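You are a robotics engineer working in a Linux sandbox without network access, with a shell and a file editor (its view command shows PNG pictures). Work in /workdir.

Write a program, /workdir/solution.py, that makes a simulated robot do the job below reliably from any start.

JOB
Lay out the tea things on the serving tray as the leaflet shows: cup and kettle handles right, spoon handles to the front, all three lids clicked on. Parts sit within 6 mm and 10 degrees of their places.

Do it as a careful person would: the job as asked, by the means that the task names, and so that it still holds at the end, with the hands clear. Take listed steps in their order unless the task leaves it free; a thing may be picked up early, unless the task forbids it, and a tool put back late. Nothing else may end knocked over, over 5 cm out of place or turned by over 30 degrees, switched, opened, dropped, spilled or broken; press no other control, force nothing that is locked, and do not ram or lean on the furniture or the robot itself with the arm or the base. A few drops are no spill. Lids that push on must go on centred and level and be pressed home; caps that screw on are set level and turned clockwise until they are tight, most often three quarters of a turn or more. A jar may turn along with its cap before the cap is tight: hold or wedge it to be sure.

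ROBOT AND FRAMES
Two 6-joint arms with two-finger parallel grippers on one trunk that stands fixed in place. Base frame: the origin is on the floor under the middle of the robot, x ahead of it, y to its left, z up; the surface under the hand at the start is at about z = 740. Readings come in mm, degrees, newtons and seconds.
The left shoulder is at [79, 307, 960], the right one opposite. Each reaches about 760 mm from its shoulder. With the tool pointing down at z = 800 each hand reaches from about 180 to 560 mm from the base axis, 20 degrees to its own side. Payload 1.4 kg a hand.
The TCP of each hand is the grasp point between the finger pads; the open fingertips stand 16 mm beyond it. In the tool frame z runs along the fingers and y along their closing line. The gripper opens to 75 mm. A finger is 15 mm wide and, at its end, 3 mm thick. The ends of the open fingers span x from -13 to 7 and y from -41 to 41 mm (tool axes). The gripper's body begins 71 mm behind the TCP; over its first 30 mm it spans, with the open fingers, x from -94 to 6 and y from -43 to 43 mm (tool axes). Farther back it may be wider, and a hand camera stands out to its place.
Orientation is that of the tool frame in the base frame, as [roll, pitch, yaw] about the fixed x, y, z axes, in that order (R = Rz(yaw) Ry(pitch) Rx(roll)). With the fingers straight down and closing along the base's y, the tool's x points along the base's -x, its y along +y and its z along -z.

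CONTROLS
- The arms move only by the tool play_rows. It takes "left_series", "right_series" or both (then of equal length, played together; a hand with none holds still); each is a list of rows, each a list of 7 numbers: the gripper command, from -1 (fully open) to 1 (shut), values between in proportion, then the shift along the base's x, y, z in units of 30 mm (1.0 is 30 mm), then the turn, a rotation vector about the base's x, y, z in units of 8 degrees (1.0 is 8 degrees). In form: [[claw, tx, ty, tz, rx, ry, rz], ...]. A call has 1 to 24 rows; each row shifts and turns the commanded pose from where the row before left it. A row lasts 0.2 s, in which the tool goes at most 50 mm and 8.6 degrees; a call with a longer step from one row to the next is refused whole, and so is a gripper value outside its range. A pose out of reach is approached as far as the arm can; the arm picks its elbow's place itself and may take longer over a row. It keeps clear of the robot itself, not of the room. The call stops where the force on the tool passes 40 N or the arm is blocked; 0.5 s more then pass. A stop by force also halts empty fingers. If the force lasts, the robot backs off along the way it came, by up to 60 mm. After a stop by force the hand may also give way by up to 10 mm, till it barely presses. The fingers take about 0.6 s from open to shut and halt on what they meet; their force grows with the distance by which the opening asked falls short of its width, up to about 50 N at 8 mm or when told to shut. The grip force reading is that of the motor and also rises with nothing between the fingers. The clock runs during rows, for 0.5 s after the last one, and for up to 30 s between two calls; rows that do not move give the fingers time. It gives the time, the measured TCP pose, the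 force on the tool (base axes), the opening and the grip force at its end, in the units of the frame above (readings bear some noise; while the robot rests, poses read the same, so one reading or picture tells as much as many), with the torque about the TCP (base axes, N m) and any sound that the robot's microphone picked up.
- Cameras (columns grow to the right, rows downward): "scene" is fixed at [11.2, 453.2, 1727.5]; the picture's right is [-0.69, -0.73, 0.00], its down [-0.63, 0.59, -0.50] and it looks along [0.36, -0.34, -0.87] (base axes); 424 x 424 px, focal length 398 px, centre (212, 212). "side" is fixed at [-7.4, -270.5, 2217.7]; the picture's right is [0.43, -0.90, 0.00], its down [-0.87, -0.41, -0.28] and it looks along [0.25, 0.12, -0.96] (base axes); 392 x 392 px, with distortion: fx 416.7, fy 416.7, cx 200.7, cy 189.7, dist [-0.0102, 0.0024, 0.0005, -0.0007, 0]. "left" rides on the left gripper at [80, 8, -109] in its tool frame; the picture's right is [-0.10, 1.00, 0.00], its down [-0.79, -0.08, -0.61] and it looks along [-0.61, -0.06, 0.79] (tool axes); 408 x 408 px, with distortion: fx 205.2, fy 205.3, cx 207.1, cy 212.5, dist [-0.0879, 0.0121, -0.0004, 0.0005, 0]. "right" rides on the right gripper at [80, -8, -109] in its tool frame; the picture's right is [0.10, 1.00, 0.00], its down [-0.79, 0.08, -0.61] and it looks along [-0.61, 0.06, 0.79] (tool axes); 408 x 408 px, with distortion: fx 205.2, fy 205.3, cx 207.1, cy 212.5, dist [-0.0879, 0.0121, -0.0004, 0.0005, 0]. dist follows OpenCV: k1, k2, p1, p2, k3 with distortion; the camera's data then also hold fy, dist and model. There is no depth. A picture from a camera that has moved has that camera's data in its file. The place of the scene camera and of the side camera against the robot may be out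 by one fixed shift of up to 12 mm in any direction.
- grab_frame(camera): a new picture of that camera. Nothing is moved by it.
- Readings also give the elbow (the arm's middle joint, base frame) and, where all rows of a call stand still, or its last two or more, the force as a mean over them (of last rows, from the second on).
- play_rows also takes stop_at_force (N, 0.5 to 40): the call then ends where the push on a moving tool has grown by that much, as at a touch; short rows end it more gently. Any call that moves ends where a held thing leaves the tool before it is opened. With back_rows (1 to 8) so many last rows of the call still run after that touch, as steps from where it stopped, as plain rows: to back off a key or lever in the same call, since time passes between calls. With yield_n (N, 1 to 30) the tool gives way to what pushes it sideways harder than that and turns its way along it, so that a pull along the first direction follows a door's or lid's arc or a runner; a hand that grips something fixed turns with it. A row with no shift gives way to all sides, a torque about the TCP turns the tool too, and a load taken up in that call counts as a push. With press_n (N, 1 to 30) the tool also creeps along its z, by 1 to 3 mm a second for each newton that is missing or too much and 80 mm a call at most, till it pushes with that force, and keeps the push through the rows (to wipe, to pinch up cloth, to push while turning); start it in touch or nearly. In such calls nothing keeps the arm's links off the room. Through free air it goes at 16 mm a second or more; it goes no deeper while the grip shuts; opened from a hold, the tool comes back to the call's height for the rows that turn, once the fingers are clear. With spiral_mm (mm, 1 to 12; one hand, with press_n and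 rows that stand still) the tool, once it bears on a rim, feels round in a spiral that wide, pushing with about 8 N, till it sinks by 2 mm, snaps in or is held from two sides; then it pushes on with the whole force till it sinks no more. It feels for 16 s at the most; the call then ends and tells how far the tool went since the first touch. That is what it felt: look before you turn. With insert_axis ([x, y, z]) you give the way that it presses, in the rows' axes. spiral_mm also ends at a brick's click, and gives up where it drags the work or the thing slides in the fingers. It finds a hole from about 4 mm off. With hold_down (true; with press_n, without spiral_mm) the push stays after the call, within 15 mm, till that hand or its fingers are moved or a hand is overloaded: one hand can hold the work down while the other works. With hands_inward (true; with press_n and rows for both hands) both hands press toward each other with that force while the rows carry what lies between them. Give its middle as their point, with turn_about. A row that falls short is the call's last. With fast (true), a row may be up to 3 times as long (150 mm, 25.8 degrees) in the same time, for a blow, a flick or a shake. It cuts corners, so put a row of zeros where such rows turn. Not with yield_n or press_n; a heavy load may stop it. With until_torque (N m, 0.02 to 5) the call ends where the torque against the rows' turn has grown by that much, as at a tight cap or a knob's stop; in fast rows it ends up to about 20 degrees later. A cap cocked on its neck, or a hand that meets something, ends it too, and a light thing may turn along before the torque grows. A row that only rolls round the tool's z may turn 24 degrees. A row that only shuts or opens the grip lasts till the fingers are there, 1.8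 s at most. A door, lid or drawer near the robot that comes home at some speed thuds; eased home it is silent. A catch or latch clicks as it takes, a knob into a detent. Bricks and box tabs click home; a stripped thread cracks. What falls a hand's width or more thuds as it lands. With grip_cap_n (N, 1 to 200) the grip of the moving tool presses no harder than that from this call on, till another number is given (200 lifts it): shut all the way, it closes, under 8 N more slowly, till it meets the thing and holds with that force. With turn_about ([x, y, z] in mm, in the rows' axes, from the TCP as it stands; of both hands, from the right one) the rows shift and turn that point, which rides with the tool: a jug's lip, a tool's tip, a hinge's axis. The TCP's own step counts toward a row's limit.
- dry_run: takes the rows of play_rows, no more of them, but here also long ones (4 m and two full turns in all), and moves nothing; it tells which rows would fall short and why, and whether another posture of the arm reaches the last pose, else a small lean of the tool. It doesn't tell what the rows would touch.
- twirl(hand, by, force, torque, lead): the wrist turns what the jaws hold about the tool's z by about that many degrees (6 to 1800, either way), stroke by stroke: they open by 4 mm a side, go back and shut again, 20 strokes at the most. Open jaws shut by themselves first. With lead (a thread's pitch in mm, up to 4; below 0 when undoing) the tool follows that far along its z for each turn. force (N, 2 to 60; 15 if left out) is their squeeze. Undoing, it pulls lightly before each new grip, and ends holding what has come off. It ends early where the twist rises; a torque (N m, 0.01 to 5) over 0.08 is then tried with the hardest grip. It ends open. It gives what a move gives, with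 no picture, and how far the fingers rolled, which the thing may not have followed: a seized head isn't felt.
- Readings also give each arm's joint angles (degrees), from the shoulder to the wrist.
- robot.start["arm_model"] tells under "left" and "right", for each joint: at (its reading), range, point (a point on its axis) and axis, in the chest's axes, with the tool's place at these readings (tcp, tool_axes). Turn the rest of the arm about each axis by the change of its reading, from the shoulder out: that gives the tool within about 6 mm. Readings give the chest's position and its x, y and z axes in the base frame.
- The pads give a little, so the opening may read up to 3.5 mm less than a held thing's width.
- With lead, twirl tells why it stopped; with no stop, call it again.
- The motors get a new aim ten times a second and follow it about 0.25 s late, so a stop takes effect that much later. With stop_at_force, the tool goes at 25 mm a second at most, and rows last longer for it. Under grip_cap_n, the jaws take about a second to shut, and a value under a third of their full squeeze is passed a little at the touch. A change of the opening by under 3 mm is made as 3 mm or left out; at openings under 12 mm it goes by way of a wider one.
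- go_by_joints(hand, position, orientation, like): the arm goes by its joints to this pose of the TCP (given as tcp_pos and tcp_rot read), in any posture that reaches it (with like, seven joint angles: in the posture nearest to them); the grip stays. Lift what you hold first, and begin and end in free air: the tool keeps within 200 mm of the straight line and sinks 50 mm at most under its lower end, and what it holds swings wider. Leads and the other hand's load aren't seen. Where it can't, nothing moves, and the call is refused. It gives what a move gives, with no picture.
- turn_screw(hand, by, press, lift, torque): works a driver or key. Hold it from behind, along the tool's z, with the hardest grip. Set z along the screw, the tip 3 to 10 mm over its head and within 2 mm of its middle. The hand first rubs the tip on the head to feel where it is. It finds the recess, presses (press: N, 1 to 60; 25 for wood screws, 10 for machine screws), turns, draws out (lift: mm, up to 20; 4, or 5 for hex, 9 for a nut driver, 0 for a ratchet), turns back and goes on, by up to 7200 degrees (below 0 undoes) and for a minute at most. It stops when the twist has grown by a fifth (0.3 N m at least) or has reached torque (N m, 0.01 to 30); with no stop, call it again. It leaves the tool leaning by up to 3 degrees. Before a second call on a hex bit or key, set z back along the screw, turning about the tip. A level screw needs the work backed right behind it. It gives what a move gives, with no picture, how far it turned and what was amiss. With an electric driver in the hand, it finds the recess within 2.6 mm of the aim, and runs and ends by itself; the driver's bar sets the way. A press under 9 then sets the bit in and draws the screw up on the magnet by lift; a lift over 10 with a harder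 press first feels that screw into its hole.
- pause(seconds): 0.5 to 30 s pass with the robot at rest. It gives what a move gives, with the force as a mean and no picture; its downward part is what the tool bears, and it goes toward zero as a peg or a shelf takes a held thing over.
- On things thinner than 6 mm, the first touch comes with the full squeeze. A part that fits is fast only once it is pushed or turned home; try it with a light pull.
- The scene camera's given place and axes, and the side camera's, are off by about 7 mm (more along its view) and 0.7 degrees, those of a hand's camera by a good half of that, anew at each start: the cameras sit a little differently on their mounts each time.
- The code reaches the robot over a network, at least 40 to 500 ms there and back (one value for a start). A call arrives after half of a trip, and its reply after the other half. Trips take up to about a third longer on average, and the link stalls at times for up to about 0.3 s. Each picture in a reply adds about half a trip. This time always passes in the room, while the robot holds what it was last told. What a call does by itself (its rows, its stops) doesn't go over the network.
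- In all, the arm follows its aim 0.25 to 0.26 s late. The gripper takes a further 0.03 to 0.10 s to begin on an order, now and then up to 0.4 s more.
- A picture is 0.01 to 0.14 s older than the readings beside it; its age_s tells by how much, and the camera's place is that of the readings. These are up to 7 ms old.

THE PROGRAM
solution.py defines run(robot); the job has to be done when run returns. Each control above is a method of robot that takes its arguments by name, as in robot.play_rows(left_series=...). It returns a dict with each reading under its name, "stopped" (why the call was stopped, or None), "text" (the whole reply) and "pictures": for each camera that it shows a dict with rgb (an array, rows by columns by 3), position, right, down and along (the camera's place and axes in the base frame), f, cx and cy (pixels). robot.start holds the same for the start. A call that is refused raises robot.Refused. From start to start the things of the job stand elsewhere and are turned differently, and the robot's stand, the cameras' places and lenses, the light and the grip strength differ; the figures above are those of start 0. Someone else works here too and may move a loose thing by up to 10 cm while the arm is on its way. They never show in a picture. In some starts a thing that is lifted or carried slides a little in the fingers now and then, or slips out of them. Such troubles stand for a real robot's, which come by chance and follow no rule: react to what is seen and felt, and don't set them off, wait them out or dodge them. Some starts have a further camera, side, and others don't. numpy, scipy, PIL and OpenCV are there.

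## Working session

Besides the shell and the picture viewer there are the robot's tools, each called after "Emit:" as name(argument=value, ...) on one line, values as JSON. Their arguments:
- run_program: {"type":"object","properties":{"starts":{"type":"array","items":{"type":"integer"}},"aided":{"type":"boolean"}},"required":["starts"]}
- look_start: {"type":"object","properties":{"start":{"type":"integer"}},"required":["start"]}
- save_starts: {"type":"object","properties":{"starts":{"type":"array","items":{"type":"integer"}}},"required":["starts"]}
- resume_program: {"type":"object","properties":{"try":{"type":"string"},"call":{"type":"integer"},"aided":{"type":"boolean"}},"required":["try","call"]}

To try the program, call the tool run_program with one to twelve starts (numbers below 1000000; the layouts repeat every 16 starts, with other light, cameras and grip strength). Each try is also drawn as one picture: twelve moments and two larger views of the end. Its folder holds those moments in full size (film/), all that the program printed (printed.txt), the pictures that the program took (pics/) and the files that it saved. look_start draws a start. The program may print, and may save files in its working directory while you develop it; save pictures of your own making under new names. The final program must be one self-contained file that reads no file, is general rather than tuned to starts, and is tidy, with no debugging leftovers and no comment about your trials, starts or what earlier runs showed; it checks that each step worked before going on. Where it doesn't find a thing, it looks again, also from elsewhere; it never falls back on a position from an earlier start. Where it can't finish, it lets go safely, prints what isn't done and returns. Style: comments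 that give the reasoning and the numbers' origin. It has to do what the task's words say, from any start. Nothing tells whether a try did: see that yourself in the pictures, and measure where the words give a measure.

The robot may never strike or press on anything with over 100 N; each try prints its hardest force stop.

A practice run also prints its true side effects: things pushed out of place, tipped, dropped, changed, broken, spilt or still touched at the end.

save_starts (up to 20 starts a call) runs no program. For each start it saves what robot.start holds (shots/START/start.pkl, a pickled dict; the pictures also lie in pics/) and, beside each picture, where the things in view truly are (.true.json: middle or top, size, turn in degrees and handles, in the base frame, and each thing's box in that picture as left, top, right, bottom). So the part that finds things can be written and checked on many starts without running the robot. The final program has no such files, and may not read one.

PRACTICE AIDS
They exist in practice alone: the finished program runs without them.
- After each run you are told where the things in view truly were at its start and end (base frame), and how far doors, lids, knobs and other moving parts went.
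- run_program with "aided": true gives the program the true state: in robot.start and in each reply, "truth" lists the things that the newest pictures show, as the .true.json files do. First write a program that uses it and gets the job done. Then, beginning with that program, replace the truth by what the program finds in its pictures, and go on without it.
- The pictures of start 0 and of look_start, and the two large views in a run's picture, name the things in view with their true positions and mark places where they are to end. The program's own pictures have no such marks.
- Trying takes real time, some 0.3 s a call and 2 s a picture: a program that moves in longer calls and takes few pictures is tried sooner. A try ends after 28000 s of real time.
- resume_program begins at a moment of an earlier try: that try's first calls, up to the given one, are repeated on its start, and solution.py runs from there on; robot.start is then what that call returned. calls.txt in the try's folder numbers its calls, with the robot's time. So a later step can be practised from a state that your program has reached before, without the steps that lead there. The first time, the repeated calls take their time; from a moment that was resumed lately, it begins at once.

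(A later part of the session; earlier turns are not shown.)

```bash
cd /workdir && cat src/p5_parts.py && cat lib.py && cat show.py
```

```text
# ----------------------------------------------------------------------------------------------
# The things. Sizes and colours were measured in close-ups. Each frame has its origin under the
# thing's middle (under the axis of a cup or kettle), with x toward a handle.
# ----------------------------------------------------------------------------------------------

WHITE, GLAZE, GREY, STEEL, BLACK = (200,) * 3, (230,) * 3, (120,) * 3, (140,) * 3, (45,) * 3
PINK, GREEN, YELLOW = (205, 150, 170), (55, 120, 70), (195, 180, 45)
BLUE, PURPLE, CORK = (70, 100, 170), (160, 110, 200), (175, 130, 80)
BROWN, GOLD = (105, 68, 60), (165, 135, 75)


def rib(ring):
    return loft([np.c_[ring(d), np.full(len(ring(d)), z)] for d, z in
                 ((2.4, 5), (2.4, 7), (1.4, RIB_TOP), (-1.4, RIB_TOP), (-2.4, 7), (-2.4, 5))], GOLD)


def tray_shape():
    corners = np.array([(1, 1), (-1, 1), (-1, -1), (1, -1)])
    return Shape(slab(220, 154, 19, BROWN, (-4, 0), (0, 16), (-1, 18), (-4, 18), (-10, TRAY_FLOOR)),
                 *[rib(lambda d: circle(28) * (r + d) + (x, y)) for x, y, r in RINGS.values()],
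                 *[rib(lambda d: corners * (a + d, b + d) + (x, y)) for x, y, a, b in FRAMES.values()],
                 step=7)


def leaflet_shape():
    """An A3 sheet that leans back by 30 degrees, with its eight pictures of the tray."""
    sheet, print_ = turn(0, 60), np.array([(44, 17), (-38, 28), (-48, -17), (34, -29)])
    middles = [(x, 191) for x in (-147, -47, 53, 153)] + [(-147, 61), (-47, 61), (53, 76)]
    return Shape(slab(210, 148.5, 0, GLAZE, (0, -2), (0, 0), place=sheet @ shift(0, 148.5)),
                 *[profiled(lambda d: print_ + m, ((140, 115, 105), (0, 0), (0, 0.3)), sheet)
                   for m in middles],
                 slab(43.5, 30.5, 0, BROWN, (0, 0), (0, 0.3), place=sheet @ shift(148.5, 71.5)),
                 box(WHITE, (-210, 210), (150, 300), (0, 250)), step=9)


def tub_shape(label):
    return Shape(slab(25.8, 40, 8, PINK, (-0.8, 0), (0, 40), (-2.8, 40), (170, 115, 135), (-3.4, 2.5)),
                 *[box(label, (x - 0.3, x + 0.3), (-24.6, 24.6), (12.3, 25.8)) for x in (-25.5, 25.5)],
                 *[box(label, (-14.8, 14.8), (y - 0.3, y + 0.3), (12.3, 25.8)) for y in (-39.7, 39.7)])


def pack_shape(colour):
    return Shape(box(colour, (-19.7, 19.7), (-32, 32), (0, 33)),
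                 box(GLAZE, (-7.1, 7.1), (-32.3, 32.3), (0, 33.3)))


def lid_shape(label):
    return Shape(box(PINK, (-29.5, 29.5), (-43.2, 43.2), (0, 11)),
                 box(label, (-14.7, 14.7), (-25.5, 25.5), (10.8, 11.2)))


def stand_shape():
    oval = shift(z=26) @ turn(0, 90) @ np.diag([36, 30, 1, 1])
    return Shape(lathe(BLACK, (42, 0), (42, 6.6)),
                 *[lathe(BLACK, (1, y - 1), (1, y + 1), place=oval, sides=20) for y in (-15, 15)])


def kettle_shape():
    return Shape(lathe(BLACK, (58, 0), (59, 7), STEEL, (60, 12), (58, 36), (40.8, 122), BLACK,
                       (40.8, 132), WHITE, (37.2, 132), (35, 35, 35), (54, 36), (54, 8)),
                 tube(BLACK, 8.8, (45, 117), (74, 119), (97, 101), (102, 76), (97, 49), (78, 35), (64, 35)),
                 loft([[(-40, 0, 115)] * 3, [(-40, 12, 122), (-40, -12, 122), (-46, 0, 98)],
                       [(-66, 0, 124)] * 3], STEEL), step=4.5)


def cup_shape():
    return Shape(lathe(GLAZE, (24.5, 0), (27.5, 3), (29.8, 51), BLUE, (29.9, 55.6), GLAZE,
                       (30, 62.3), (27.6, 62.3), WHITE, (26, 10), (90, 90, 90)),
                 tube(GLAZE, 3.7, (28, 52), (40, 54), (47, 49), (51.5, 39), (46, 27), (38, 21), (26, 20)))


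def glass_shape():
    """All that shows of the glass for sure is its dark rim."""
    return Shape(loft([np.c_[circle(28) * r, np.full(28, z)] for r, z in
                       ((27.4, 91), (30, 91), (30, 92), (27.4, 92), (27.4, 91), (30, 91))], BLACK))


def sweet_shape():
    corners = np.array([(0, 1, 1), (0, -1, 1), (0, -1, -1), (0, 1, -1)])
    wing = [corners * (0, y, z) + (x, 0, 7) for x, y, z in
            ((10, 0, 0), (10, 4, 2), (20.3, 8.5, 1), (20.3, 0, 0))]
    return Shape(slab(11.2, 8.1, 4, PURPLE, (-3, 0), (0, 3), (0, 11.5), (-3, 14.5)),
                 *[loft(apply(turn(2, a), wing), PURPLE) for a in (0, 180)], step=2.5)


def spoon_shape():
    return Shape(slab(6, 31.7, 0, BLACK, (-1, 0), (0, 2), (0, 9.3), (-1.5, 11), place=shift(0, -26.8)),
                 box(STEEL, (-2.5, 2.5), (5, 25), (4, 6)),
                 lathe(STEEL, (0.6, 0), (1, 5), (0.6, 7), sides=16,
                       place=shift(0, 41.7) @ np.diag([12, 17, 1, 1])))


# -- ways to take hold

SAUCER_RIM = 58.0, 14.0     # radius and height of its lower edge
TILTS = (-35, -20, 0, 15, 28, 38, 46, 52, 57, 60, 62.5)     # positive with the camera below


def pinches(width, spots, headings, tilts=TILTS, skews=(), spare=22):
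    """Grasps with the fingers upright on two sides: (open pose, shut pose, width, opening, cost).

    A spot is (x, y, height of the fingertips, cost). A skew grasp comes down turned away from the
    thing's sides, and turns the thing into line as it shuts."""
    grasps = []
    for (x, y, low, cost), heading, tilt in itertools.product(spots, headings, tilts):
        T = tool(heading, tilt)
        pad, tips = apply(T, (-3, 0, 8)), apply(T, [(5.5, 0, 16), (-11.5, 0, 16)])
        T[:3, 3] = x - pad[0], y - pad[1], low - tips[:, 2].min()
        cost += (tilt / (38 if tilt > 0 else 25)) ** 2
        grasps.append((T, T, width, min(width + spare, OPEN), cost))
        for skew in skews if tilt > 25 else ():
            for sign in (-1, 1):
                grasps.append((stood(x, y, 0, sign * skew) @ shift(-x, -y) @ T, T, width,
                               min(width + spare + skew, OPEN), cost + 2 + skew / 8))
    return grasps


def rim_pinches():
    """The saucer is wider than the jaws: one finger slides under its rim, the other lies on it."""
    grasps = []
    for tilt, roll, slant in itertools.product((62, 56, 50, 44, 38, 30), (90, -90), (0, -20, 20, -35, 35)):
        T = tool(0, tilt, roll)
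        up, down = T[:3, 1] * np.sign(T[2, 1]), T[:3, 2].copy()
        T = T @ turn(1, slant)
        # The lower pad comes up against the rim's edge as the fingertip is about to meet the ground.
        depth = min((13.2 - 3 * up[2]) / -down[2], 18) - 8.5 * abs(np.sin(np.radians(slant)))
        T[:3, 3] = (-SAUCER_RIM[0], 0, SAUCER_RIM[1]) + 20 / 2 * up + depth * down - apply(T, (-3, 0, 16))
        grasps.append((T, T, 3.5, 20, ((62 - tilt) / 10) ** 2 + abs(slant) / 15))
    return grasps


def pad_normal(T):
    """The closing line of a hand that lies on its side, pointing upward."""
    return T[..., :3, 1] * np.sign(T[..., 2:3, 1])


def backed(T, entry):
    """Where fingers that slide in under a rim start from: back up a slope half as steep as the pads."""
    T = T.copy()
    T[..., :3, 3] += entry * unit((0, 0, 1) - pad_normal(T))
    return T


def kettle_pinches():
    """On its rim, between handle and spout, with the pads leaning inward as its wall does."""
    lean = about((38.7, 0, 129), turn(1, -7))
    return [(turn(2, a) @ lean @ T, turn(2, a) @ lean @ T, *rest)
            for a in (*range(-135, -44, 15), *range(45, 136, 15))
            for T, _, *rest in pinches(5, [(38.7, 0, 117, 0)], (-90, 90), (0, 15, 28, 38), spare=23)]


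def hanging(grasp):
    """A pinched saucer in the tool frame: it turns until its wall (22 degrees steep) lies flat
    between the pads, so it hangs with its far side low."""
    out = unit(apply(grasp, (-3, 0, 0)) * (1, 1, 0))
    wall = np.r_[-np.sin(np.radians(22)) * out[:2], np.cos(np.radians(22))]
    pads, point = pad_normal(grasp), 57 * out + (0, 0, 15)
    held = inv(grasp) @ about(point, nudge([0, 0, 0, *np.degrees(np.arccos(wall @ pads))
                                            * unit(np.cross(wall, pads))]))
    return shift(y=-apply(held, point)[1]) @ held


def loosened(width):
    """The opening that lets a thing go."""
    return np.clip(width + 9, 20, OPEN)


class Kind:
    """period: the turn after which it is the same again (0 if round); level: the height of its
    clearest outline; foot: the radius that it stands within; weight and squeeze in N."""

    def __init__(self, name, shape, period, level, foot=0, weight=0, squeeze=0, grasps=(), count=1):
        self.name, self.shape, self.period, self.level = name, shape, period, level
        self.foot, self.weight, self.squeeze, self.count = foot, weight, squeeze, count
        self.turns = turn(2, np.arange(0, 360, period or 15))
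        self.skin = shape.surface(90 if name == "board" else 1.8).astype(np.float32)
        self.twin = None
        self.entry = 22.0 if name == "saucer" else 0.0      # how far the fingers slide in sideways
        # Tubs and spoon frames leave no room for fingers: the last millimetres are a drop.
        self.drop = {"tea pack": 16, "sugar pack": 16, "spoon": 3}.get(name, 0)
        if grasps:
            opens, shuts, self.widths, self.openings, self.costs = map(np.array, zip(*grasps))
            self.opens, self.shuts = self.turns @ opens[:, None], self.turns @ shuts[:, None]
            self.skew = abs(opens - shuts).max((1, 2)) > 0
            self.loose = loosened(self.widths)
            self.bulk = shape.surface(9)
            self.bulk = np.r_[self.bulk, self.bulk[::2] * (1, 1, 0)]


def make_kinds():
    kinds = [
        Kind("tray", tray_shape(), 360, 18),
        Kind("board", Shape(box((60, 60, 65), (-150, 152), (-435, 435), (845, 857)), step=900), 360, 0),
        Kind("leaflet", leaflet_shape(), 360, 0),
        Kind("basket", Shape(slab(156.5, 116.5, 26, GREY, (-10, 0), (0, 62.5), STEEL, (-3, 62.5), GREY,
                                  (-13, 4)), step=7), 180, 62),
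        Kind("stand", stand_shape(), 180, 6, 42, 1.0, 25, pinches(
            32, [(0, 0, 26, 0), (-14, 0, 30, 1.5), (-24, 0, 26, 3)], (0,), skews=(20, 35, 50))),
        Kind("kettle", kettle_shape(), 360, 132, 60, 3.0, 50, kettle_pinches()),
        Kind("napkin pack", Shape(box(WHITE, (-50, 50), (-10.5, 10.5), (0, 66)),
                                  box(BLUE, (-12.8, 12.8), (-10.8, 10.8), (0, 66.3))),
             180, 66, 51, 0.3, 15, pinches(21, [(0, 0, 52, 0)], (0,), TILTS[:6])),
        Kind("kettle lid", Shape(lathe(BLACK, (36, 0), (39, 4), (39, 11), WHITE, (35.2, 12), BLACK,
                                       (8.5, 15), (12, 26), (11.5, 31))),
             0, 12, 37, 0.4, 40, pinches(23, [(0, 0, 16.5, 0)], (0,), spare=28)),
        Kind("coaster", Shape(lathe(CORK, (34, 0), (34, 13), (29.8, 13), (29.8, 3))),
             0, 13, 34, 0.2, 15, pinches(68, [(0, 0, 6.5, 0)], (0,))),
        Kind("sweet", sweet_shape(), 180, 9, 22, 0.1, 6,
             pinches(16, [(0, 0, 6.5, 0)], (0,), skews=(20, 35))),
        Kind("saucer", Shape(lathe(GLAZE, (33, 0), (34, 4), (58, 14), (58, 16.5), (52.8, 16.5), BLUE,
                                   (50, 15.4), GLAZE, (27.6, 7.5), (26, 5), sides=36)),
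             0, 16, 34, 1.2, 45, rim_pinches(), count=2),
        Kind("spoon", spoon_shape(), 360, 9, 60, 0.2, 25, pinches(
            12, [(0, -12, 3.5, 0), (0, -30, 3.5, 1), (0, -48, 3.5, 2.5)], (-90, 90), skews=(20, 35),
            spare=18), count=2),
        Kind("glass", glass_shape(), 0, 92, 26, 1.2, 20, pinches(60, [(0, 0, 70, 0)], (0,))),
        Kind("cup", cup_shape(), 360, 62, 26, 1.2, 25, pinches(
            60, [(0, 0, 40, 0)], (0, 20, 40, -20, -40, 180, 160, 140, 200, 220)), count=2)]
    for name, colour in (("tea", GREEN), ("sugar", YELLOW)):
        kinds += [
            Kind(name + " tub", tub_shape(colour), 180, 40, 45, 0.4, 20, pinches(
                52, [(0, 0, 21, 0), (0, -16, 24, 1.5), (0, -29, 29, 3)], (90,), skews=(12, 20))
                + pinches(3, [(0, 38.6, 27, 4)], (0, 180), TILTS[2:8], skews=(20,), spare=18)),
            Kind(name + " pack", pack_shape(colour), 180, 33, 38, 0.3, 15, pinches(
                39.5, [(0, 0, 23, 0), (0, -14, 23, 1.5), (0, -24, 23, 3)], (90,), skews=(20, 35))
                + pinches(64, [(0, 0, 23, 1), (-11, 0, 23, 3)], (0,))),
            Kind(name + " lid", lid_shape(colour), 180, 11, 52, 0.2, 40, pinches(
                59, [(0, 0, 2, 0), (0, 10, 2, 1), (0, 20, 2, 2), (0, -25, 2, 4)], (90,), skews=(12,)))]
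    for tea, sugar in zip(kinds[-6:-3], kinds[-3:]):
        tea.twin, sugar.twin = sugar, tea
    return {kind.name: kind for kind in kinds}


class Thing:
    def __init__(self, kind, pose):
        self.kind, self.pose = kind, pose
        self.place = None        # the place of the leaflet's plan that it has been laid in

    @property
    def body(self):
        return self.kind.shape, self.pose

    @property
    def middle(self):
        return apply(self.pose, self.kind.shape.middle)

    def covers(self, points):
        """Which of the points lie over or under the thing."""
        local, shape = apply(inv(self.pose), points)[..., :2], self.kind.shape
        if self.kind.period in (0, 360) and abs(shape.low[0] - shape.low[1]) < 9:
            return norm(local) < -shape.low[1]
        return ((local > shape.low[:2]) & (local < shape.high[:2])).all(-1)
import pickle,sys,numpy as np,cv2
def load(run):
    return pickle.load(open(f'/workdir/runs/{run}/log.pkl','rb'))
def sheet(ims,path,cols=4,s=1.0,labels=None):
    ims=[cv2.resize(np.ascontiguousarray(np.clip(i,0,255).astype(np.uint8)[...,::-1]),None,fx=s,fy=s,interpolation=cv2.INTER_CUBIC if s>1 else cv2.INTER_AREA) for i in ims]
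    h=max(i.shape[0] for i in ims);w=max(i.shape[1] for i in ims)
    rows=-(-len(ims)//cols);out=np.zeros((rows*h,cols*w,3),np.uint8)
    for k,i in enumerate(ims):
        if labels is not None: cv2.putText(i,str(labels[k]),(3,14),0,.5,(0,0,255),1)
        out[k//cols*h:k//cols*h+i.shape[0],k%cols*w:k%cols*w+i.shape[1]]=i
    cv2.imwrite(path,out)
import glob
for _f in sorted(glob.glob('/workdir/src/p[1-8]_*.py')): exec(compile(open(_f).read(),_f,'exec'))
def views(d,tags=('tour',)):
    out=[]
    for i,l in enumerate(d['log']):
        if l['tag'] in tags:
            v=View(dict(l['pic'],rgb=l['rgb']),l['pose'],l['gap']);v.i=i;v.hand=l['h'];v.state=l['state'];a=Arm.__new__(Arm);a.hand=l['h'];a.errors=d['errors'][l['h']];v.pose=a.true_from(v.state)@a.mount();v.tcp=a.true_from(v.state);v.mask_hand(v.tcp);out.append(v)
    return out
def virt(v,c,half=60,n=400,up=(0,0,1)):
    """virtual pinhole aimed at c"""
    c=np.asarray(c,float);z=unit(c-v.eye);x=unit(np.cross(z,up));y=np.cross(z,x)
    P=np.eye(4);P[:3,:3]=np.c_[x,y,z];P[:3,3]=v.eye
    f=n/2/half*norm(c-v.eye)
    u,w=np.meshgrid(np.arange(n)-n/2+.5,np.arange(n)-n/2+.5)
    pts=v.eye+(u[...,None]*x+w[...,None]*y)/f*200+z*200
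    uv=v.project(pts).astype(np.float32)
    im=cv2.remap(v.rgb,uv,None,cv2.INTER_CUBIC)
    return View(dict(rgb=im,f=f,cx=n/2,cy=n/2),P)
def draw(v,im,pts,col=(255,0,0),closed=False):
    uv=v.project(np.asarray(pts,float));cv2.polylines(im,[np.round(uv*16).astype(np.int32)],closed,col,1,cv2.LINE_AA,4)
def dots(v,im,pts,col=(255,0,0),r=1):
    for p in v.project(np.asarray(pts,float)).reshape(-1,2): cv2.circle(im,tuple(np.round(p*16).astype(int).tolist()),int(r*16),col,-1,cv2.LINE_AA,4)
def best(V,c,n=4,maxd=330):
    c=np.asarray(c,float);o=[]
    for v in V:
        uv=v.project(c);d=norm(c-v.eye)
        if 70<uv[0]<340 and 50<uv[1]<165 and d<maxd and (c-v.eye)@v.pose[:3,2]>0: o.append((d,v))
    return [v for d,v in sorted(o,key=lambda t:t[0])[:n]]
def bright(im,g=None):
    g=g or 235/np.percentile(im,99)
    return np.ascontiguousarray((np.clip(im*g/255,0,1)**.8*255).astype(np.uint8))
def truth(d,name,key='truth'):
    return [t for t in d[key] if name in t['name']]

def overlay(v,shape,pose,others=(),half=None,n=300,g=1.3):
    c=apply(pose,shape.middle);w=virt(v,c,half or shape.radius*1.1,n);im=bright(w.rgb,g)
    i,p,nn,st=outline(shape,pose,v,list(others));dots(w,im,p,(255,0,0),.7);return im

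class Fake:
    """kinematic stand-in for the robot"""
    class Refused(Exception): pass
    def __init__(s,n=0):
        s.start=pickle.load(open(f'/workdir/shots/{n}/start.pkl','rb'));s.r=dict(s.start);s.r['stopped']=None;s.r['t']=0
        s.T={h:Arm(s,h).reading for h in HANDS}
    def _set(s,h,T):
        s.T[h]=T;q=inverse(h,T);s.r[h+'_joint angles']=np.insert(q*SENSE[h]+STRAIGHT,2,0);s.r[h+'_tcp_pos']=T[:3,3];s.r[h+'_tcp_rot']=Rotation.from_matrix(T[:3,:3]).as_euler('xyz',True);return dict(s.r)
    def go_by_joints(s,hand,position,orientation):
        T=shift(*position);T[:3,:3]=Rotation.from_euler('xyz',orientation,True).as_matrix();return s._set(hand,T)
    def play_rows(s,fast=False,**k):
        h='left' if 'left_series' in k else 'right';T=s.T[h].copy()
        for r in k[h+'_series']:
            r=np.array(r);assert norm(r[1:4])*30<=(150 if fast else 50) and norm(r[4:])*8<=(25.8 if fast else 8.6)
            T[:3,3]+=r[1:4]*30;T[:3,:3]=nudge([0,0,0,*r[4:]*8])[:3,:3]@T[:3,:3];s.r['t']+=.2
        s.r['t']+=.8
        return s._set(h,T)
    def grab_frame(s,camera):
        p=dict(s.start['pictures'][camera]);C=s.T[camera]@mount_of(camera);p.update(position=C[:3,3],right=C[:3,0],down=C[:3,1],along=C[:3,2]);return dict(pictures={camera:p})

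import json,time
def survey_data(n):
    r=glob.glob(f'/workdir/runs/01[012]_start{n}')[0].split('/')[-1];d=load(r);return d,views(d,('survey',))
NAMES={'kettle':'kettle','glass':'glass','napkin pack':'napkin pack','coaster':'coaster','stand':'napkin stand','saucer':'saucer','cup':'cup','spoon':'spoon','tea tub':'tea tub','sugar tub':'sugar tub','tea pack':'bag pack','sugar pack':'sachet','tray':'tray'}
def true_poses(T):
    out={}
    for k,s in NAMES.items():
        for t in T:
            if s in t['name']:
                P=stood(t['centre'][0],t['centre'][1],t['foot_top_z'][0],t['yaw'])
                if k=='kettle': P=P@shift(-22.5)
                if k=='cup': P=P@shift(-13.3)
                out.setdefault(k,[]).append(P)
    return out
def offline_job(n):
    d,V=survey_data(n);job=Job(Fake(n))
    for h in HANDS: job.arms[h].errors=d['errors'][h]
    job.tray.pose=d['tray'];job.things=[job.tray]
    return job,d,V
def describe(G):
    z=G[:3,2];return f"tilt {np.degrees(np.arccos(-z[2]))*(1 if G[2,0]<=0 else -1):.0f} at {np.round(G[:3,3]).astype(int).tolist()}"
def why(job,thing,pose,grasps,gaps,top=3):
    ter=job.terrain(thing);k=thing.kind;out=[]
    for arm in job.arms.values():
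        P=(pose@grasps).reshape(-1,4,4);g=np.broadcast_to(gaps[:,None],grasps.shape[:2]).ravel()
        q=arm.solve(P);ab=arm.solve(shift(z=45)@backed(P,k.entry));ok=within_reach(q)&(leeway(ab)>2)
        s=f'{arm.hand[0]}: reach {within_reach(q).sum()}/{ok.sum()}/{len(P)}'
        if ok.any():
            I=np.flatnonzero(ok);T=P[I];pts=apply(T,HAND_POINTS)+HAND_SIDES[:,None]*(T[:,:3,1]*g[I,None]/2)[:,None]
            sl=ter.clearance(pts)-HAND_NEEDS;r=ter.room(arm,q[I],g[I])[0]
            for i in np.argsort(-r)[:top]:
                j=sl[i].argmin();s+=f'\n    f{I[i]//grasps.shape[1]} {describe(T[i])} room {r[i]:.1f} hand {sl[i,j]:.1f} pt {np.round(HAND_POINTS[j]).astype(int).tolist()} w {np.round(pts[i,j]).astype(int).tolist()} q {np.round(q[I[i]]).astype(int).tolist()}'
        else:
            i=leeway(q).argmax();s+=f' best q {np.round(q[i]).tolist()} {describe(P[i])}'
        out.append(s)
    return '\n  '.join(out)
def job_at(n,upto):
    job,d,V=offline_job(n);job.things=[Thing(job.kinds[a],P) for a,P in pickle.load(open(f'v/things{n}.pkl','rb'))];job.tray=job.things[0];job.surveyed=True
    for place,(name,host,foot,mouth) in PLAN.items():
        c=[t for t in job.things if t.kind.name==name and not t.place]
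        if place==upto: return job,c,job.goal(place)
        c[0].pose=job.goal(place);c[0].place=place
def view_of(d,i):
    l=d['log'][i];v=View(dict(l['pic'],rgb=l['rgb']),l['pose'],l['gap']);v.tcp=l['tcp'];v.mask_hand(v.tcp);return v
def job_from(run,tag):
    st=pickle.loads(pickle.load(open(f'/workdir/runs/{run}/check.pkl','rb'))[tag]);job=Job(Fake(0))
    for a,P,pl in st['things']: job.things.append(Thing(job.kinds[a],P));job.things[-1].place=pl
    job.tray=job.things[0];job.surveyed=True;job.out=job.arms.get(st['out'])
    for h in HANDS:
        for f,v in zip(job.arms[h].frictions,st['arms'][h].pop('fr')): vars(f).update(v)
        vars(job.arms[h]).update(st['arms'][h]);job.robot.T[h]=forward(h,job.arms[h].aim)
    return job
"""show.py run view[:fit][:half] ... -> v/a.png ; fit index default 0; 'r' = raw picture"""
from lib import *
K=make_kinds();d=load(sys.argv[1]);ims=[];lab=[]
def view_of(d,i):
    l=d['log'][i];v=View(dict(l['pic'],rgb=l['rgb']),l['pose'],l['gap']);v.tcp=l['tcp'];v.mask_hand(v.tcp);return v
for a in sys.argv[2:]:
    p=a.split(':');i=int(p[0]);v=view_of(d,i);l=d['log'][i]
    if len(p)>1 and p[1]=='r' or not l['fits']: ims.append(bright(v.rgb));lab.append(a);continue
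    f=l['fits'][int(p[1]) if len(p)>1 and p[1] else 0];sh=K[f['bodies'][0][0]].shape
    w=virt(v,apply(f['pose'],sh.middle),float(p[2]) if len(p)>2 else sh.radius*1.15,408,up=-v.pose[:3,1]);im=bright(w.rgb)
    _,pts,_,_=outline(sh,f['pose'],v,[(K[n].shape,P) for n,P in f['others']]);dots(w,im,pts,(255,0,0),.8);ims.append(im);lab.append(f"{a} {f['score']:.2f}")
sheet(ims,'v/a.png',min(len(ims),3 if len(ims)!=4 and len(ims)<7 else 4),1,lab)
```

```bash
cd /workdir && sed -n 1,200p src/p1_kin.py
```

```text
import itertools

import cv2
import numpy as np
from scipy import fft
from scipy.spatial.transform import Rotation

cv2.setNumThreads(1)

# ----------------------------------------------------------------------------------------------
# Poses: 4 x 4 matrices in mm, angles in degrees. Most helpers also take stacks of them.
# ----------------------------------------------------------------------------------------------


def turn(axis, deg):
    """Rotation about the x (0), y (1) or z (2) axis."""
    a = np.radians(np.asarray(deg, float))
    T = np.zeros(a.shape + (4, 4))
    i, j = (axis + 1) % 3, (axis + 2) % 3
    T[..., axis, axis] = T[..., 3, 3] = 1
    T[..., i, i] = T[..., j, j] = np.cos(a)
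    T[..., j, i] = np.sin(a)
    T[..., i, j] = -T[..., j, i]
    return T


def shift(x=0.0, y=0.0, z=0.0):
    T = np.eye(4)
    T[:3, 3] = x, y, z
    return T


def stood(x, y, z, yaw):
    """Pose of something that stands upright at x, y, z."""
    return shift(x, y, z) @ turn(2, yaw)


def nudge(v):
    """Pose made of a shift v[:3] and a rotation vector v[3:]."""
    T = shift(*v[:3])
    T[:3, :3] = cv2.Rodrigues(np.radians(np.asarray(v[3:], float)))[0]
    return T


def about(point, T):
    """The motion T, but turning about the point."""
    return shift(*point) @ T @ shift(*-np.asarray(point))


def upright(T):
    return stood(*T[:3, 3], yaw_of(T))


def inv(T):
    out = np.zeros_like(T)
    out[..., :3, :3] = np.swapaxes(T[..., :3, :3], -1, -2)
    out[..., :3, 3] = -np.einsum("...ji,...j->...i", T[..., :3, :3], T[..., :3, 3])
    out[..., 3, 3] = 1
    return out


def apply(T, points):
    return np.asarray(points, float) @ np.swapaxes(T[..., :3, :3], -1, -2) + (
        T[..., None, :3, 3] if T.ndim > 2 else T[:3, 3])


def between(A, B):
    """Shift and rotation vector, in the outer frame's axes, that lead from pose A to pose B."""
    R = B[:3, :3] @ A[:3, :3].T
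    return np.r_[B[:3, 3] - A[:3, 3], Rotation.from_matrix(R).as_rotvec(degrees=True)]


def yaw_of(T):
    return np.degrees(np.arctan2(T[..., 1, 0] - T[..., 0, 1], T[..., 0, 0] + T[..., 1, 1]))


def tilt_of(T):
    return np.degrees(np.arccos(np.clip(T[..., 2, 2], -1, 1)))


def wrap(deg, period=360.0):
    return (deg + period / 2) % period - period / 2


def norm(v):
    return np.linalg.norm(v, axis=-1)


def unit(v):
    return v / np.maximum(norm(v)[..., None], 1e-9)


# ----------------------------------------------------------------------------------------------
# Kinematics. Lengths and ranges are those of robot.start["arm_model"], less its idle third joint.
# Angles are kept in the right arm's sense; the left arm counts three of its joints the other way.
# ----------------------------------------------------------------------------------------------

HANDS = ("right", "left")
BASE = {"left": np.array([60.0, 300.0, 960.0]), "right": np.array([60.0, -300.0, 960.0])}
SENSE = {"left": np.array([-1, 1, 1, 1, -1, -1]), "right": np.ones(6)}
STRAIGHT = np.array([0, 0, 90, 90, 90, 0])   # readings with the upper arm upright, the tool down
Q_MIN = np.array([-148, -88, -76.2, -178, -88, -118])
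Q_MAX = np.array([148, 118, 85, -2, 88, 118])
SHOULDER, UPPER_ARM, FOREARM, WRIST = 20.0, 264.0, (245.0, 60.0), 74.0
DOWN = np.diag([-1.0, 1.0, -1.0, 1.0])       # the tool with its fingers straight down
FLANGE = shift(-44.0, 0, -166.3) @ DOWN      # the TCP, from where the last two axes cross


def links(hand, q):
    """Frames of the six joints and of the TCP."""
    q = np.asarray(q, float)
    steps = ((shift(*BASE[hand]), 2, 1), (shift(SHOULDER), 1, 1), (shift(z=UPPER_ARM), 1, 1),
             (shift(FOREARM[0], 0, FOREARM[1]), 1, 1), (shift(z=-WRIST), 0, -1), (np.eye(4), 2, -1))
    frames, T = [], np.eye(4)
    for j, (offset, axis, sign) in enumerate(steps):
        T = T @ offset @ turn(axis, sign * q[..., j])
        frames.append(T)
    return frames + [T @ FLANGE]


def forward(hand, q):
    return links(hand, q)[-1]


def inverse(hand, T):
    """Joint angles, elbow up, for TCP poses; NaN where the arm is too short."""
    W = T @ inv(FLANGE)
    w = W[..., :3, 3] - BASE[hand]
    swing = np.degrees(np.arctan2(w[..., 1], w[..., 0]))
    L = turn(2, -swing) @ W
    pitch = np.degrees(np.arctan2(L[..., 0, 2], L[..., 2, 2]))
    side = np.degrees(np.arcsin(np.clip(L[..., 1, 2], -1, 1)))
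    roll = -yaw_of(turn(0, side) @ turn(1, -pitch) @ L)
    out = np.hypot(w[..., 0], w[..., 1]) - SHOULDER + WRIST * np.sin(np.radians(pitch))
    up = w[..., 2] + WRIST * np.cos(np.radians(pitch))
    fore = np.hypot(*FOREARM)
    c = (out ** 2 + up ** 2 - UPPER_ARM ** 2 - fore ** 2) / (2 * UPPER_ARM * fore)
    bend = np.arccos(np.where(abs(c) < 1, c, np.nan))
    lean = np.degrees(np.arctan2(out, up)
                      - np.arctan2(fore * np.sin(bend), UPPER_ARM + fore * np.cos(bend)))
    elbow = np.degrees(bend - np.arctan2(FOREARM[0], FOREARM[1]))
    return np.stack([swing, lean, elbow, pitch - lean - elbow, side, roll], -1)


def leeway(q):
    """Degrees left to the nearest joint limit (negative where there is no solution)."""
    return np.nan_to_num(np.minimum(q - Q_MIN, Q_MAX - q).min(-1), nan=-99.0)


def jacobian(hand, q):
    """Shift (mm) and turn (degrees) of the TCP for one degree of each joint."""
    F = links(hand, q)
    axes = np.array([F[0][:3, 2], F[1][:3, 1], F[2][:3, 1], F[3][:3, 1], -F[4][:3, 0],
                     -F[5][:3, 2]])
    arms = F[6][:3, 3] - np.array([f[:3, 3] for f in F[:6]])
    return np.c_[np.radians(np.cross(axes, arms)), axes].T


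def tool(heading=0.0, tilt=0.0, roll=0.0):
    """The tool leaning by tilt so that its fingers point toward heading."""
    return turn(2, heading) @ turn(1, -np.asarray(tilt)) @ turn(2, roll) @ DOWN
```

```bash
cd /workdir && cat src/p6_see.py
```

```text
# ----------------------------------------------------------------------------------------------
# Seeing: a shape's pose is fitted so that its edges fall on like steps of colour in the pictures
# ----------------------------------------------------------------------------------------------


def twists(frame, points):
    """How the points move for 1 mm along, and one degree about, each of the frame's axes."""
    axes = frame[:3, :3].T[:, None]
    return np.r_[np.broadcast_to(axes, (3, len(points), 3)),
                 np.radians(np.cross(axes, points - frame[:3, 3]))]


def outline(shape, pose, view, others):
    """The shape's edge points that the view shows: their indices, their places, the edges' normals
    in the picture and the step of colour to expect there."""
    facing = ((apply(inv(pose), view.eye) - shape.quads[:, 0]) * shape.normals).sum(1) > 0
    one, two = facing[shape.sides].T
    index = np.flatnonzero((one != two) | (one & shape.marked))
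    points, tangents = apply(pose, shape.points[index]), shape.tangents[index] @ pose[:3, :3].T
    uv, rays, far = view.project(points), unit(points - view.eye), norm(points - view.eye)
    across = np.cross(rays, tangents)
    keep = (view.free(uv) > 4) & (norm(across) > 0.3)
    keep[keep] = cast(view.eye, rays[keep], [(shape, pose)])[0] > far[keep] - 1
    index, points, tangents, uv, rays, far, across = (
        a[keep] for a in (index, points, tangents, uv, rays, far, across))
    across = unit(across) / view.focal[0]
    rays = unit(np.r_[rays - across, rays + across])
    own, colour = cast(view.eye, rays, [(shape, pose)])
    depth, behind = cast(view.eye, rays, others)
    behind[np.isinf(depth)] = WHITE
    # What the shape rests on may seem to cut into it by a few millimetres.
    colour = np.where((own < depth + 3)[:, None], colour, behind).reshape(2, -1, 3) @ OPPONENT
    keep = (depth.reshape(2, -1).min(0) > far - 4) & np.isfinite(own.reshape(2, -1)).any(0)
    normals = unit(view.project(points + tangents) - uv)[:, ::-1] * (1, -1)
    normals *= np.sign(((view.project(points + 200 * across) - uv) * normals).sum(1))[:, None]
    steps = (colour[1] - colour[0]) / (colour[..., :1].mean(0) + 30)
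    return index[keep], points[keep], normals[keep], steps[keep]


class Evidence:
    """What lies across each expected edge of some bodies, in half pixels up to reach either way."""

    def __init__(self, bodies, views, others, frame, reach):
        self.offsets = np.arange(-2 * reach, 2 * reach + 1) / 2
        wide = np.arange(-2 * reach - 2, 2 * reach + 3) / 2
        rates, lines, steps, trust = [], [], [], []
        for view, (k, (shape, pose)) in itertools.product(views, enumerate(bodies)):
            index, points, normals, step = outline(shape, pose, view, bodies[:k] + bodies[k + 1:] + others)
            uv = view.project(points)
            rates.append(((view.project(points + 0.1 * twists(frame, points)) - uv)
                          * normals).sum(-1).T / 0.1)
            places = uv[:, None] + wide[:, None] * normals[:, None]
            along = normals[:, None, ::-1] * (0.9, -0.9)
            lines.append((sample(view.lab, places + along, np.nan)
                          + sample(view.lab, places - along, np.nan)) / 2)
            steps.append(step)
            # Edges at the foot, where a shadow lies, count less; so do those far from the frame.
            trust.append(np.where(shape.points[index, 2] < 2.5, 0.3, 1)
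                         / (1 + (norm(points - frame[:3, 3]) / 150) ** 2))
        self.rates, lines, steps, trust = map(np.concatenate, (rates, lines, steps, trust))
        size = norm(steps)[:, None]
        change = np.nan_to_num(lines[:, 4:] - lines[:, :-4])
        level = np.nan_to_num((lines[:, 4:, 0] + lines[:, :-4, 0]) / 2) + 30
        # Where both sides are expected alike, shading decides which is the brighter.
        self.rise = np.where(size > 0.2, np.einsum("nsc,nc->ns", change, unit(steps)),
                             abs(change[..., 0]))
        alike = np.clip(self.rise / (norm(change) + 1e-6), 0, 1) ** 3
        strength = (self.rise / level / (0.03 + 0.17 * size)) ** 2
        self.quality = alike * strength / (1 + strength)
        self.weight = np.clip(size[:, 0] / 0.35, 0.4, 1) * trust
        self.peaks = np.zeros_like(self.rise, bool)
        self.peaks[:, 1:-1] = (self.rise[:, 1:-1] > self.rise[:, :-2]) & (
            self.rise[:, 1:-1] >= self.rise[:, 2:])

    def search(self, twists, blur):
        """The support that the edges give to each of the twists."""
        support = cv2.GaussianBlur((self.quality * self.peaks).astype(np.float32), (0, 0),
                                   2 * blur, sigmaY=0.01) * 5 * blur
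        support = np.minimum(support, 1) * self.weight[:, None].astype(np.float32)
        support[:, [0, -1]] = 0
        sums, firsts = [], np.arange(len(support)) * len(self.offsets)
        for some in np.array_split(twists, len(twists) // 2000 + 1):
            slots = np.clip(2 * (some @ self.rates.T - self.offsets[0]) + 0.5, 0, len(self.offsets) - 1)
            sums.append(support.ravel()[slots.astype(int) + firsts].sum(1))
        return np.concatenate(sums)

    def nearest(self, expected, scale):
        """The best edge near each expected offset: its offset and its quality."""
        liking = self.quality * self.peaks * np.exp(-((self.offsets - expected[:, None]) / scale) ** 2 / 2)
        rows, slot = np.arange(len(liking)), np.clip(liking.argmax(1), 1, len(self.offsets) - 2)
        before, top, after = (self.rise[rows, slot + k] for k in (-1, 0, 1))
        fine = np.clip((after - before) / np.maximum(4 * top - 2 * (before + after), 1e-6), -0.5, 0.5)
        return self.offsets[slot] + fine / 2, (self.quality * self.peaks)[rows, slot]


def fit(bodies, views, others, spread, frame=None, window=None):
    """Fit (shape, pose)s as one to the views, from a guess that may be off by spread along and about
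    the axes of frame (the first's own, if none). A window of twists is searched first.

    Gives the first's pose, the share of the edges that are found, and how many are in sight."""
    frame = bodies[0][1] if frame is None else frame
    held, total = [inv(frame) @ pose for _, pose in bodies], np.zeros(6)
    stages = [(5, 2.0), (3, 1.0)] if window is None else [(0, 0), (4, 1.5), (3, 1.0)]
    for reach, scale in stages:
        if not reach:
            pixel = min(norm(view.eye - frame[:3, 3]) / view.focal[0] for view in views)
            span = norm(window[:, :3]).max() + np.radians(norm(window[:, 3:]).max()) * bodies[0][0].radius
        seen = Evidence([(shape, frame @ T) for (shape, _), T in zip(bodies, held)], views, others, frame,
                        reach or int(min(span / pixel, 30)) + 3)
        if len(seen.weight) < 12:
            return frame @ held[0], 0.0, 0
        x = np.zeros(6)
        if not reach:
            x = window[(seen.search(window, 1.2) * (1 - 0.01 * norm(window / spread) ** 2)).argmax()]
        for _ in range(3 if reach else 0):
            offsets, quality = seen.nearest(seen.rates @ x, scale)
            # Errors run alike along an edge, so a point counts as if it were 1.5 pixels off.
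            w = seen.weight * quality / (1 + ((offsets - seen.rates @ x) / scale * 1.5) ** 2) / 1.5 ** 2
            prior = 1 / np.square(spread)
            x = np.linalg.solve((seen.rates.T * w) @ seen.rates + np.diag(prior),
                                (seen.rates.T * w) @ offsets - prior * total)
        frame, total = frame @ nudge(x), total + x
    found = quality * np.exp(-(offsets - seen.rates @ x) ** 2 / 2 / 1.2 ** 2)
    return frame @ held[0], found @ seen.weight / seen.weight.sum(), seen.weight.sum()


def window(*axes):
    """All twists made of the given (limit, step) or None along and about x, y and z."""
    ranges = [np.arange(-(a[0] // a[1]), a[0] // a[1] + 1) * a[1] if a else [0.0] for a in axes]
    return np.stack(np.meshgrid(*ranges), -1).reshape(-1, 6)


# -- finding things without a guess

CELL = 2.5


def plan_edges(kind):
    """The kind's level outline from above: points, normals and steps of colour.

    Short sides count as much as long ones, lest any long line pass for a slim thing."""
    view = View(dict(rgb=np.zeros((8, 8, 3)), f=500, cx=200, cy=200), shift(z=900) @ turn(0, 180))
    view.room = np.full((400, 400), 9, np.float32)
    ground = Shape(box((160, 160, 160), (-400, 400), (-400, 400), (-2, -1)), step=900)
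    _, points, normals, steps = outline(kind.shape, np.eye(4), view, [(ground, np.eye(4))])
    keep = (abs(points[:, 2] - kind.level) < 5) & (norm(steps) > 0.1)
    points, normals, steps = points[keep, :2], normals[keep] * (1, -1), steps[keep]
    weight = np.minimum(norm(steps), 0.5)
    weight = weight / (np.square(normals @ normals.T) @ weight)
    return points, normals, unit(steps) * (weight / weight.sum())[:, None]


def plan_gradients(views, plane):
    """The pictures' steps of colour, laid onto a level grid and averaged: an outline at just that
    height falls on the same cells in all of them."""
    total, count = np.zeros((2, *plane.shape), np.float32), np.zeros(plane.shape[:2], np.float32)
    for view in views:
        coarse = view.project(plane[::4, ::4]).astype(np.float32)
        uv = sample(coarse, np.stack(np.indices(plane.shape[:2])[::-1], -1) / 4, -99)
        lab = cv2.GaussianBlur(sample(view.lab, uv), (0, 0), 0.7)
        steps = np.array(np.gradient(lab, axis=(1, 0))) / (lab[..., :1] + 30)
        rays = view.eye - plane
        weight = (view.free(uv) > 4) * (rays[..., 2] / norm(rays) ** 2 * 300).clip(0) ** 3
        total += steps * (weight / np.sqrt(np.square(steps).sum((0, 3)) + 0.03 ** 2))[..., None]
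        count += weight
    return (total / (count + 0.02)[..., None]).transpose(0, 3, 1, 2)


def guesses(kind, views, middle, half, ground, yaws, most, taken):
    """The likeliest upright poses of a kind within a rectangle of the table, off the taken things."""
    margin = kind.shape.radius
    plane = grid(half[0] + margin, half[1] + margin, CELL, ground + kind.level) + (*middle, 0)
    size = [fft.next_fast_len(n, True) for n in plane.shape[:2]]
    spectrum = fft.rfft2(plan_gradients(views, plane), size)
    points, normals, steps = plan_edges(kind)
    scores = []
    for yaw in yaws:
        R = turn(2, yaw)[:2, :2]
        column, row = np.round(-points @ R.T / CELL).astype(int).T
        pattern = np.zeros((*size, 2, 3), np.float32)
        np.add.at(pattern, (row, column), (normals @ R.T)[:, :, None] * steps[:, None])
        scores.append(fft.irfft2((spectrum * fft.rfft2(pattern.transpose(2, 3, 0, 1))).sum((0, 1)), size))
    scores = np.array(scores)[:, :plane.shape[0], :plane.shape[1]]
    best, found = scores.max(0) * (abs(plane[..., :2] - middle) < half).all(-1), []
    for thing in taken:
        best[thing.covers(plane)] = 0
    while len(found) < most and best.max() > 0.1:
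        at = np.unravel_index(best.argmax(), best.shape)
        found.append((best[at], stood(*plane[at][:2], ground, yaws[scores[:, at[0], at[1]].argmax()])))
        best[norm(plane - plane[at]) < 0.45 * margin] = 0
    return found


def best_views(views, point, count=3):
    """The views that show the point nearest, and clear of the fingers."""
    def merit(view):
        far = norm(point - view.eye)
        return min(view.free(view.project(point)) * far / view.focal[0], 45) / far ** 1.5
    return [view for view in sorted(views, key=merit, reverse=True)[:count] if merit(view) > 0]


def likeness(shape, pose, views, others):
    """How well the colours on and around the shape go with those that it would show there."""
    seen, expected = [], []
    for view in views:
        middle = apply(pose, shape.middle)
        along = unit(middle - view.eye)
        right = unit(np.cross(view.pose[:3, 1], along))
        points = middle + (shape.radius + 8) * grid(1, 1, 0.05)[..., :2] @ [right, np.cross(along, right)]
        rays = unit(points - view.eye).reshape(-1, 3)
        own, colour = cast(view.eye, rays, [(shape, pose)])
        depth, behind = cast(view.eye, rays, others)
        behind[np.isinf(depth)] = WHITE
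        shown = np.isfinite(own) & (own < depth + 3)
        uv = view.project(points)
        keep = (cv2.dilate(shown.reshape(41, 41).astype(np.uint8), np.ones((7, 7))) > 0) & (view.free(uv) > 3)
        if keep.sum() > 20:
            for pile, rgb in ((seen, sample(view.rgb, uv)[keep]),
                              (expected, np.where(shown[:, None], colour, behind)[keep.ravel()])):
                tone = np.log(rgb + 25) @ OPPONENT
                pile.append(tone - tone.mean(0))
    return unit(np.concatenate(seen).ravel()) @ unit(np.concatenate(expected).ravel()) if seen else 0.0


# The upper side of a handle as (x, z), the width that it shows within, and whether it is brighter
# (1) or darker (-1) than what lies behind it.
HANDLES = {"cup": ([(34, 55), (37, 56), (40, 56), (43, 55), (46, 52.5), (49, 49), (51, 44)], 7.5, 1),
           "kettle": ([(56, 120), (64, 120), (72, 120), (80, 116), (88, 110), (96, 102), (101, 85)], 14, -1)}


def handle_turns(kind, pose, views):
    """The turns of a round body at which the pictures show a ridge where its handle would be."""
    path, width, sign = HANDLES[kind.name]
    yaws = np.arange(0, 360, 1.5)
    lines = apply(pose @ turn(2, yaws), [(x, y, z) for y in (-width, 0, width) for x, z in path])
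    left, crest, right = np.split(lines, 3, 1)
    total, count = 0, 3
    for view in views:
        uv, rays, far = view.project(lines), unit(crest - view.eye), norm(crest - view.eye)
        a, b, c = np.split(sign * np.log(sample(view.lab, uv)[..., 0] + 15), 3, 1)
        body = Shape(lathe(WHITE, (kind.foot, 0), (path[0][0] - 0.7 * width, kind.level)), step=99)
        clear = cast(view.eye, rays.reshape(-1, 3), [(body, pose)])[0].reshape(far.shape) > far - 3
        weight = (clear * (view.free(uv).reshape(len(yaws), 3, -1).min(1) > 2)
                  * np.square(norm(np.cross(rays, unit(right - left))) * 250 / far))
        total += (np.tanh(np.minimum(b - a, b - c) / 0.15).clip(-0.3) * weight).sum(1)
        count += weight.sum(1)
    ridge, turns = sum(np.roll(total / count, k) * (3 - abs(k)) for k in range(-2, 3)), []
    while len(turns) < 4 and ridge.max() > (0.5 * turns[0][0] if turns else -9):
        turns.append((ridge.max(), yaws[ridge.argmax()]))
        ridge[abs(wrap(yaws - turns[-1][1])) < 20] = -9
    return [yaw for _, yaw in turns]


UPRIGHT = np.array([6, 6, 0.6, 0.2, 0.2, 8])      # how far a guess at a standing thing may be off


def around(kind, reach=4.5):
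    """The window in which a standing thing is looked for near a guess."""
    return window((reach, 1.5), (reach, 1.5), None, None, None, (12, 3) if kind.period else None)


def find(kind, views, middle, half, ground, bodies, taken):
    """Things of a kind within a rectangle of the table: (score, thing), the likeliest first.

    ground tells the height that a thing stands at, and the bodies may hide it; the taken things
    leave no room for it."""
    round_body = kind.name in ("cup", "kettle", "stand") or not kind.period
    yaws = [0] if round_body else np.arange(0, kind.period, max(300 / kind.shape.radius, 4))
    found = []
    most = 10 if kind.name in ("spoon", "sweet") else 4
    for _, pose in guesses(kind, views, middle, half, ground(middle), yaws, most, taken):
        pose[2, 3] = ground(pose[:2, 3])
        near = best_views(views, apply(pose, kind.shape.middle))
        if not near:
            continue
        turns = range(0, 180, 20) if kind.name == "stand" else [0]
        if kind.name in HANDLES:
            pose = fit([(kind.shape, pose)], near, bodies, UPRIGHT, window=around(kind))[0]
            turns = handle_turns(kind, pose, near)
        for yaw in turns:
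            T, score, _ = fit([(kind.shape, pose @ turn(2, yaw))], near, bodies, UPRIGHT,
                              window=around(kind))
            alike = likeness(kind.shape, T, near, bodies)
            # The two tubs, packs and lids differ in their colour alone.
            if not kind.twin or alike > likeness(kind.twin.shape, T, near, bodies):
                found.append((score * (1 + alike) / 2, Thing(kind, T)))
    best = []
    for score, thing in sorted(found, key=lambda entry: -entry[0]):
        points = apply(thing.pose, kind.skin[::40])
        if all(other.covers(points).mean() < 0.15 for _, other in best):
            best.append((score, thing))
    return best
```

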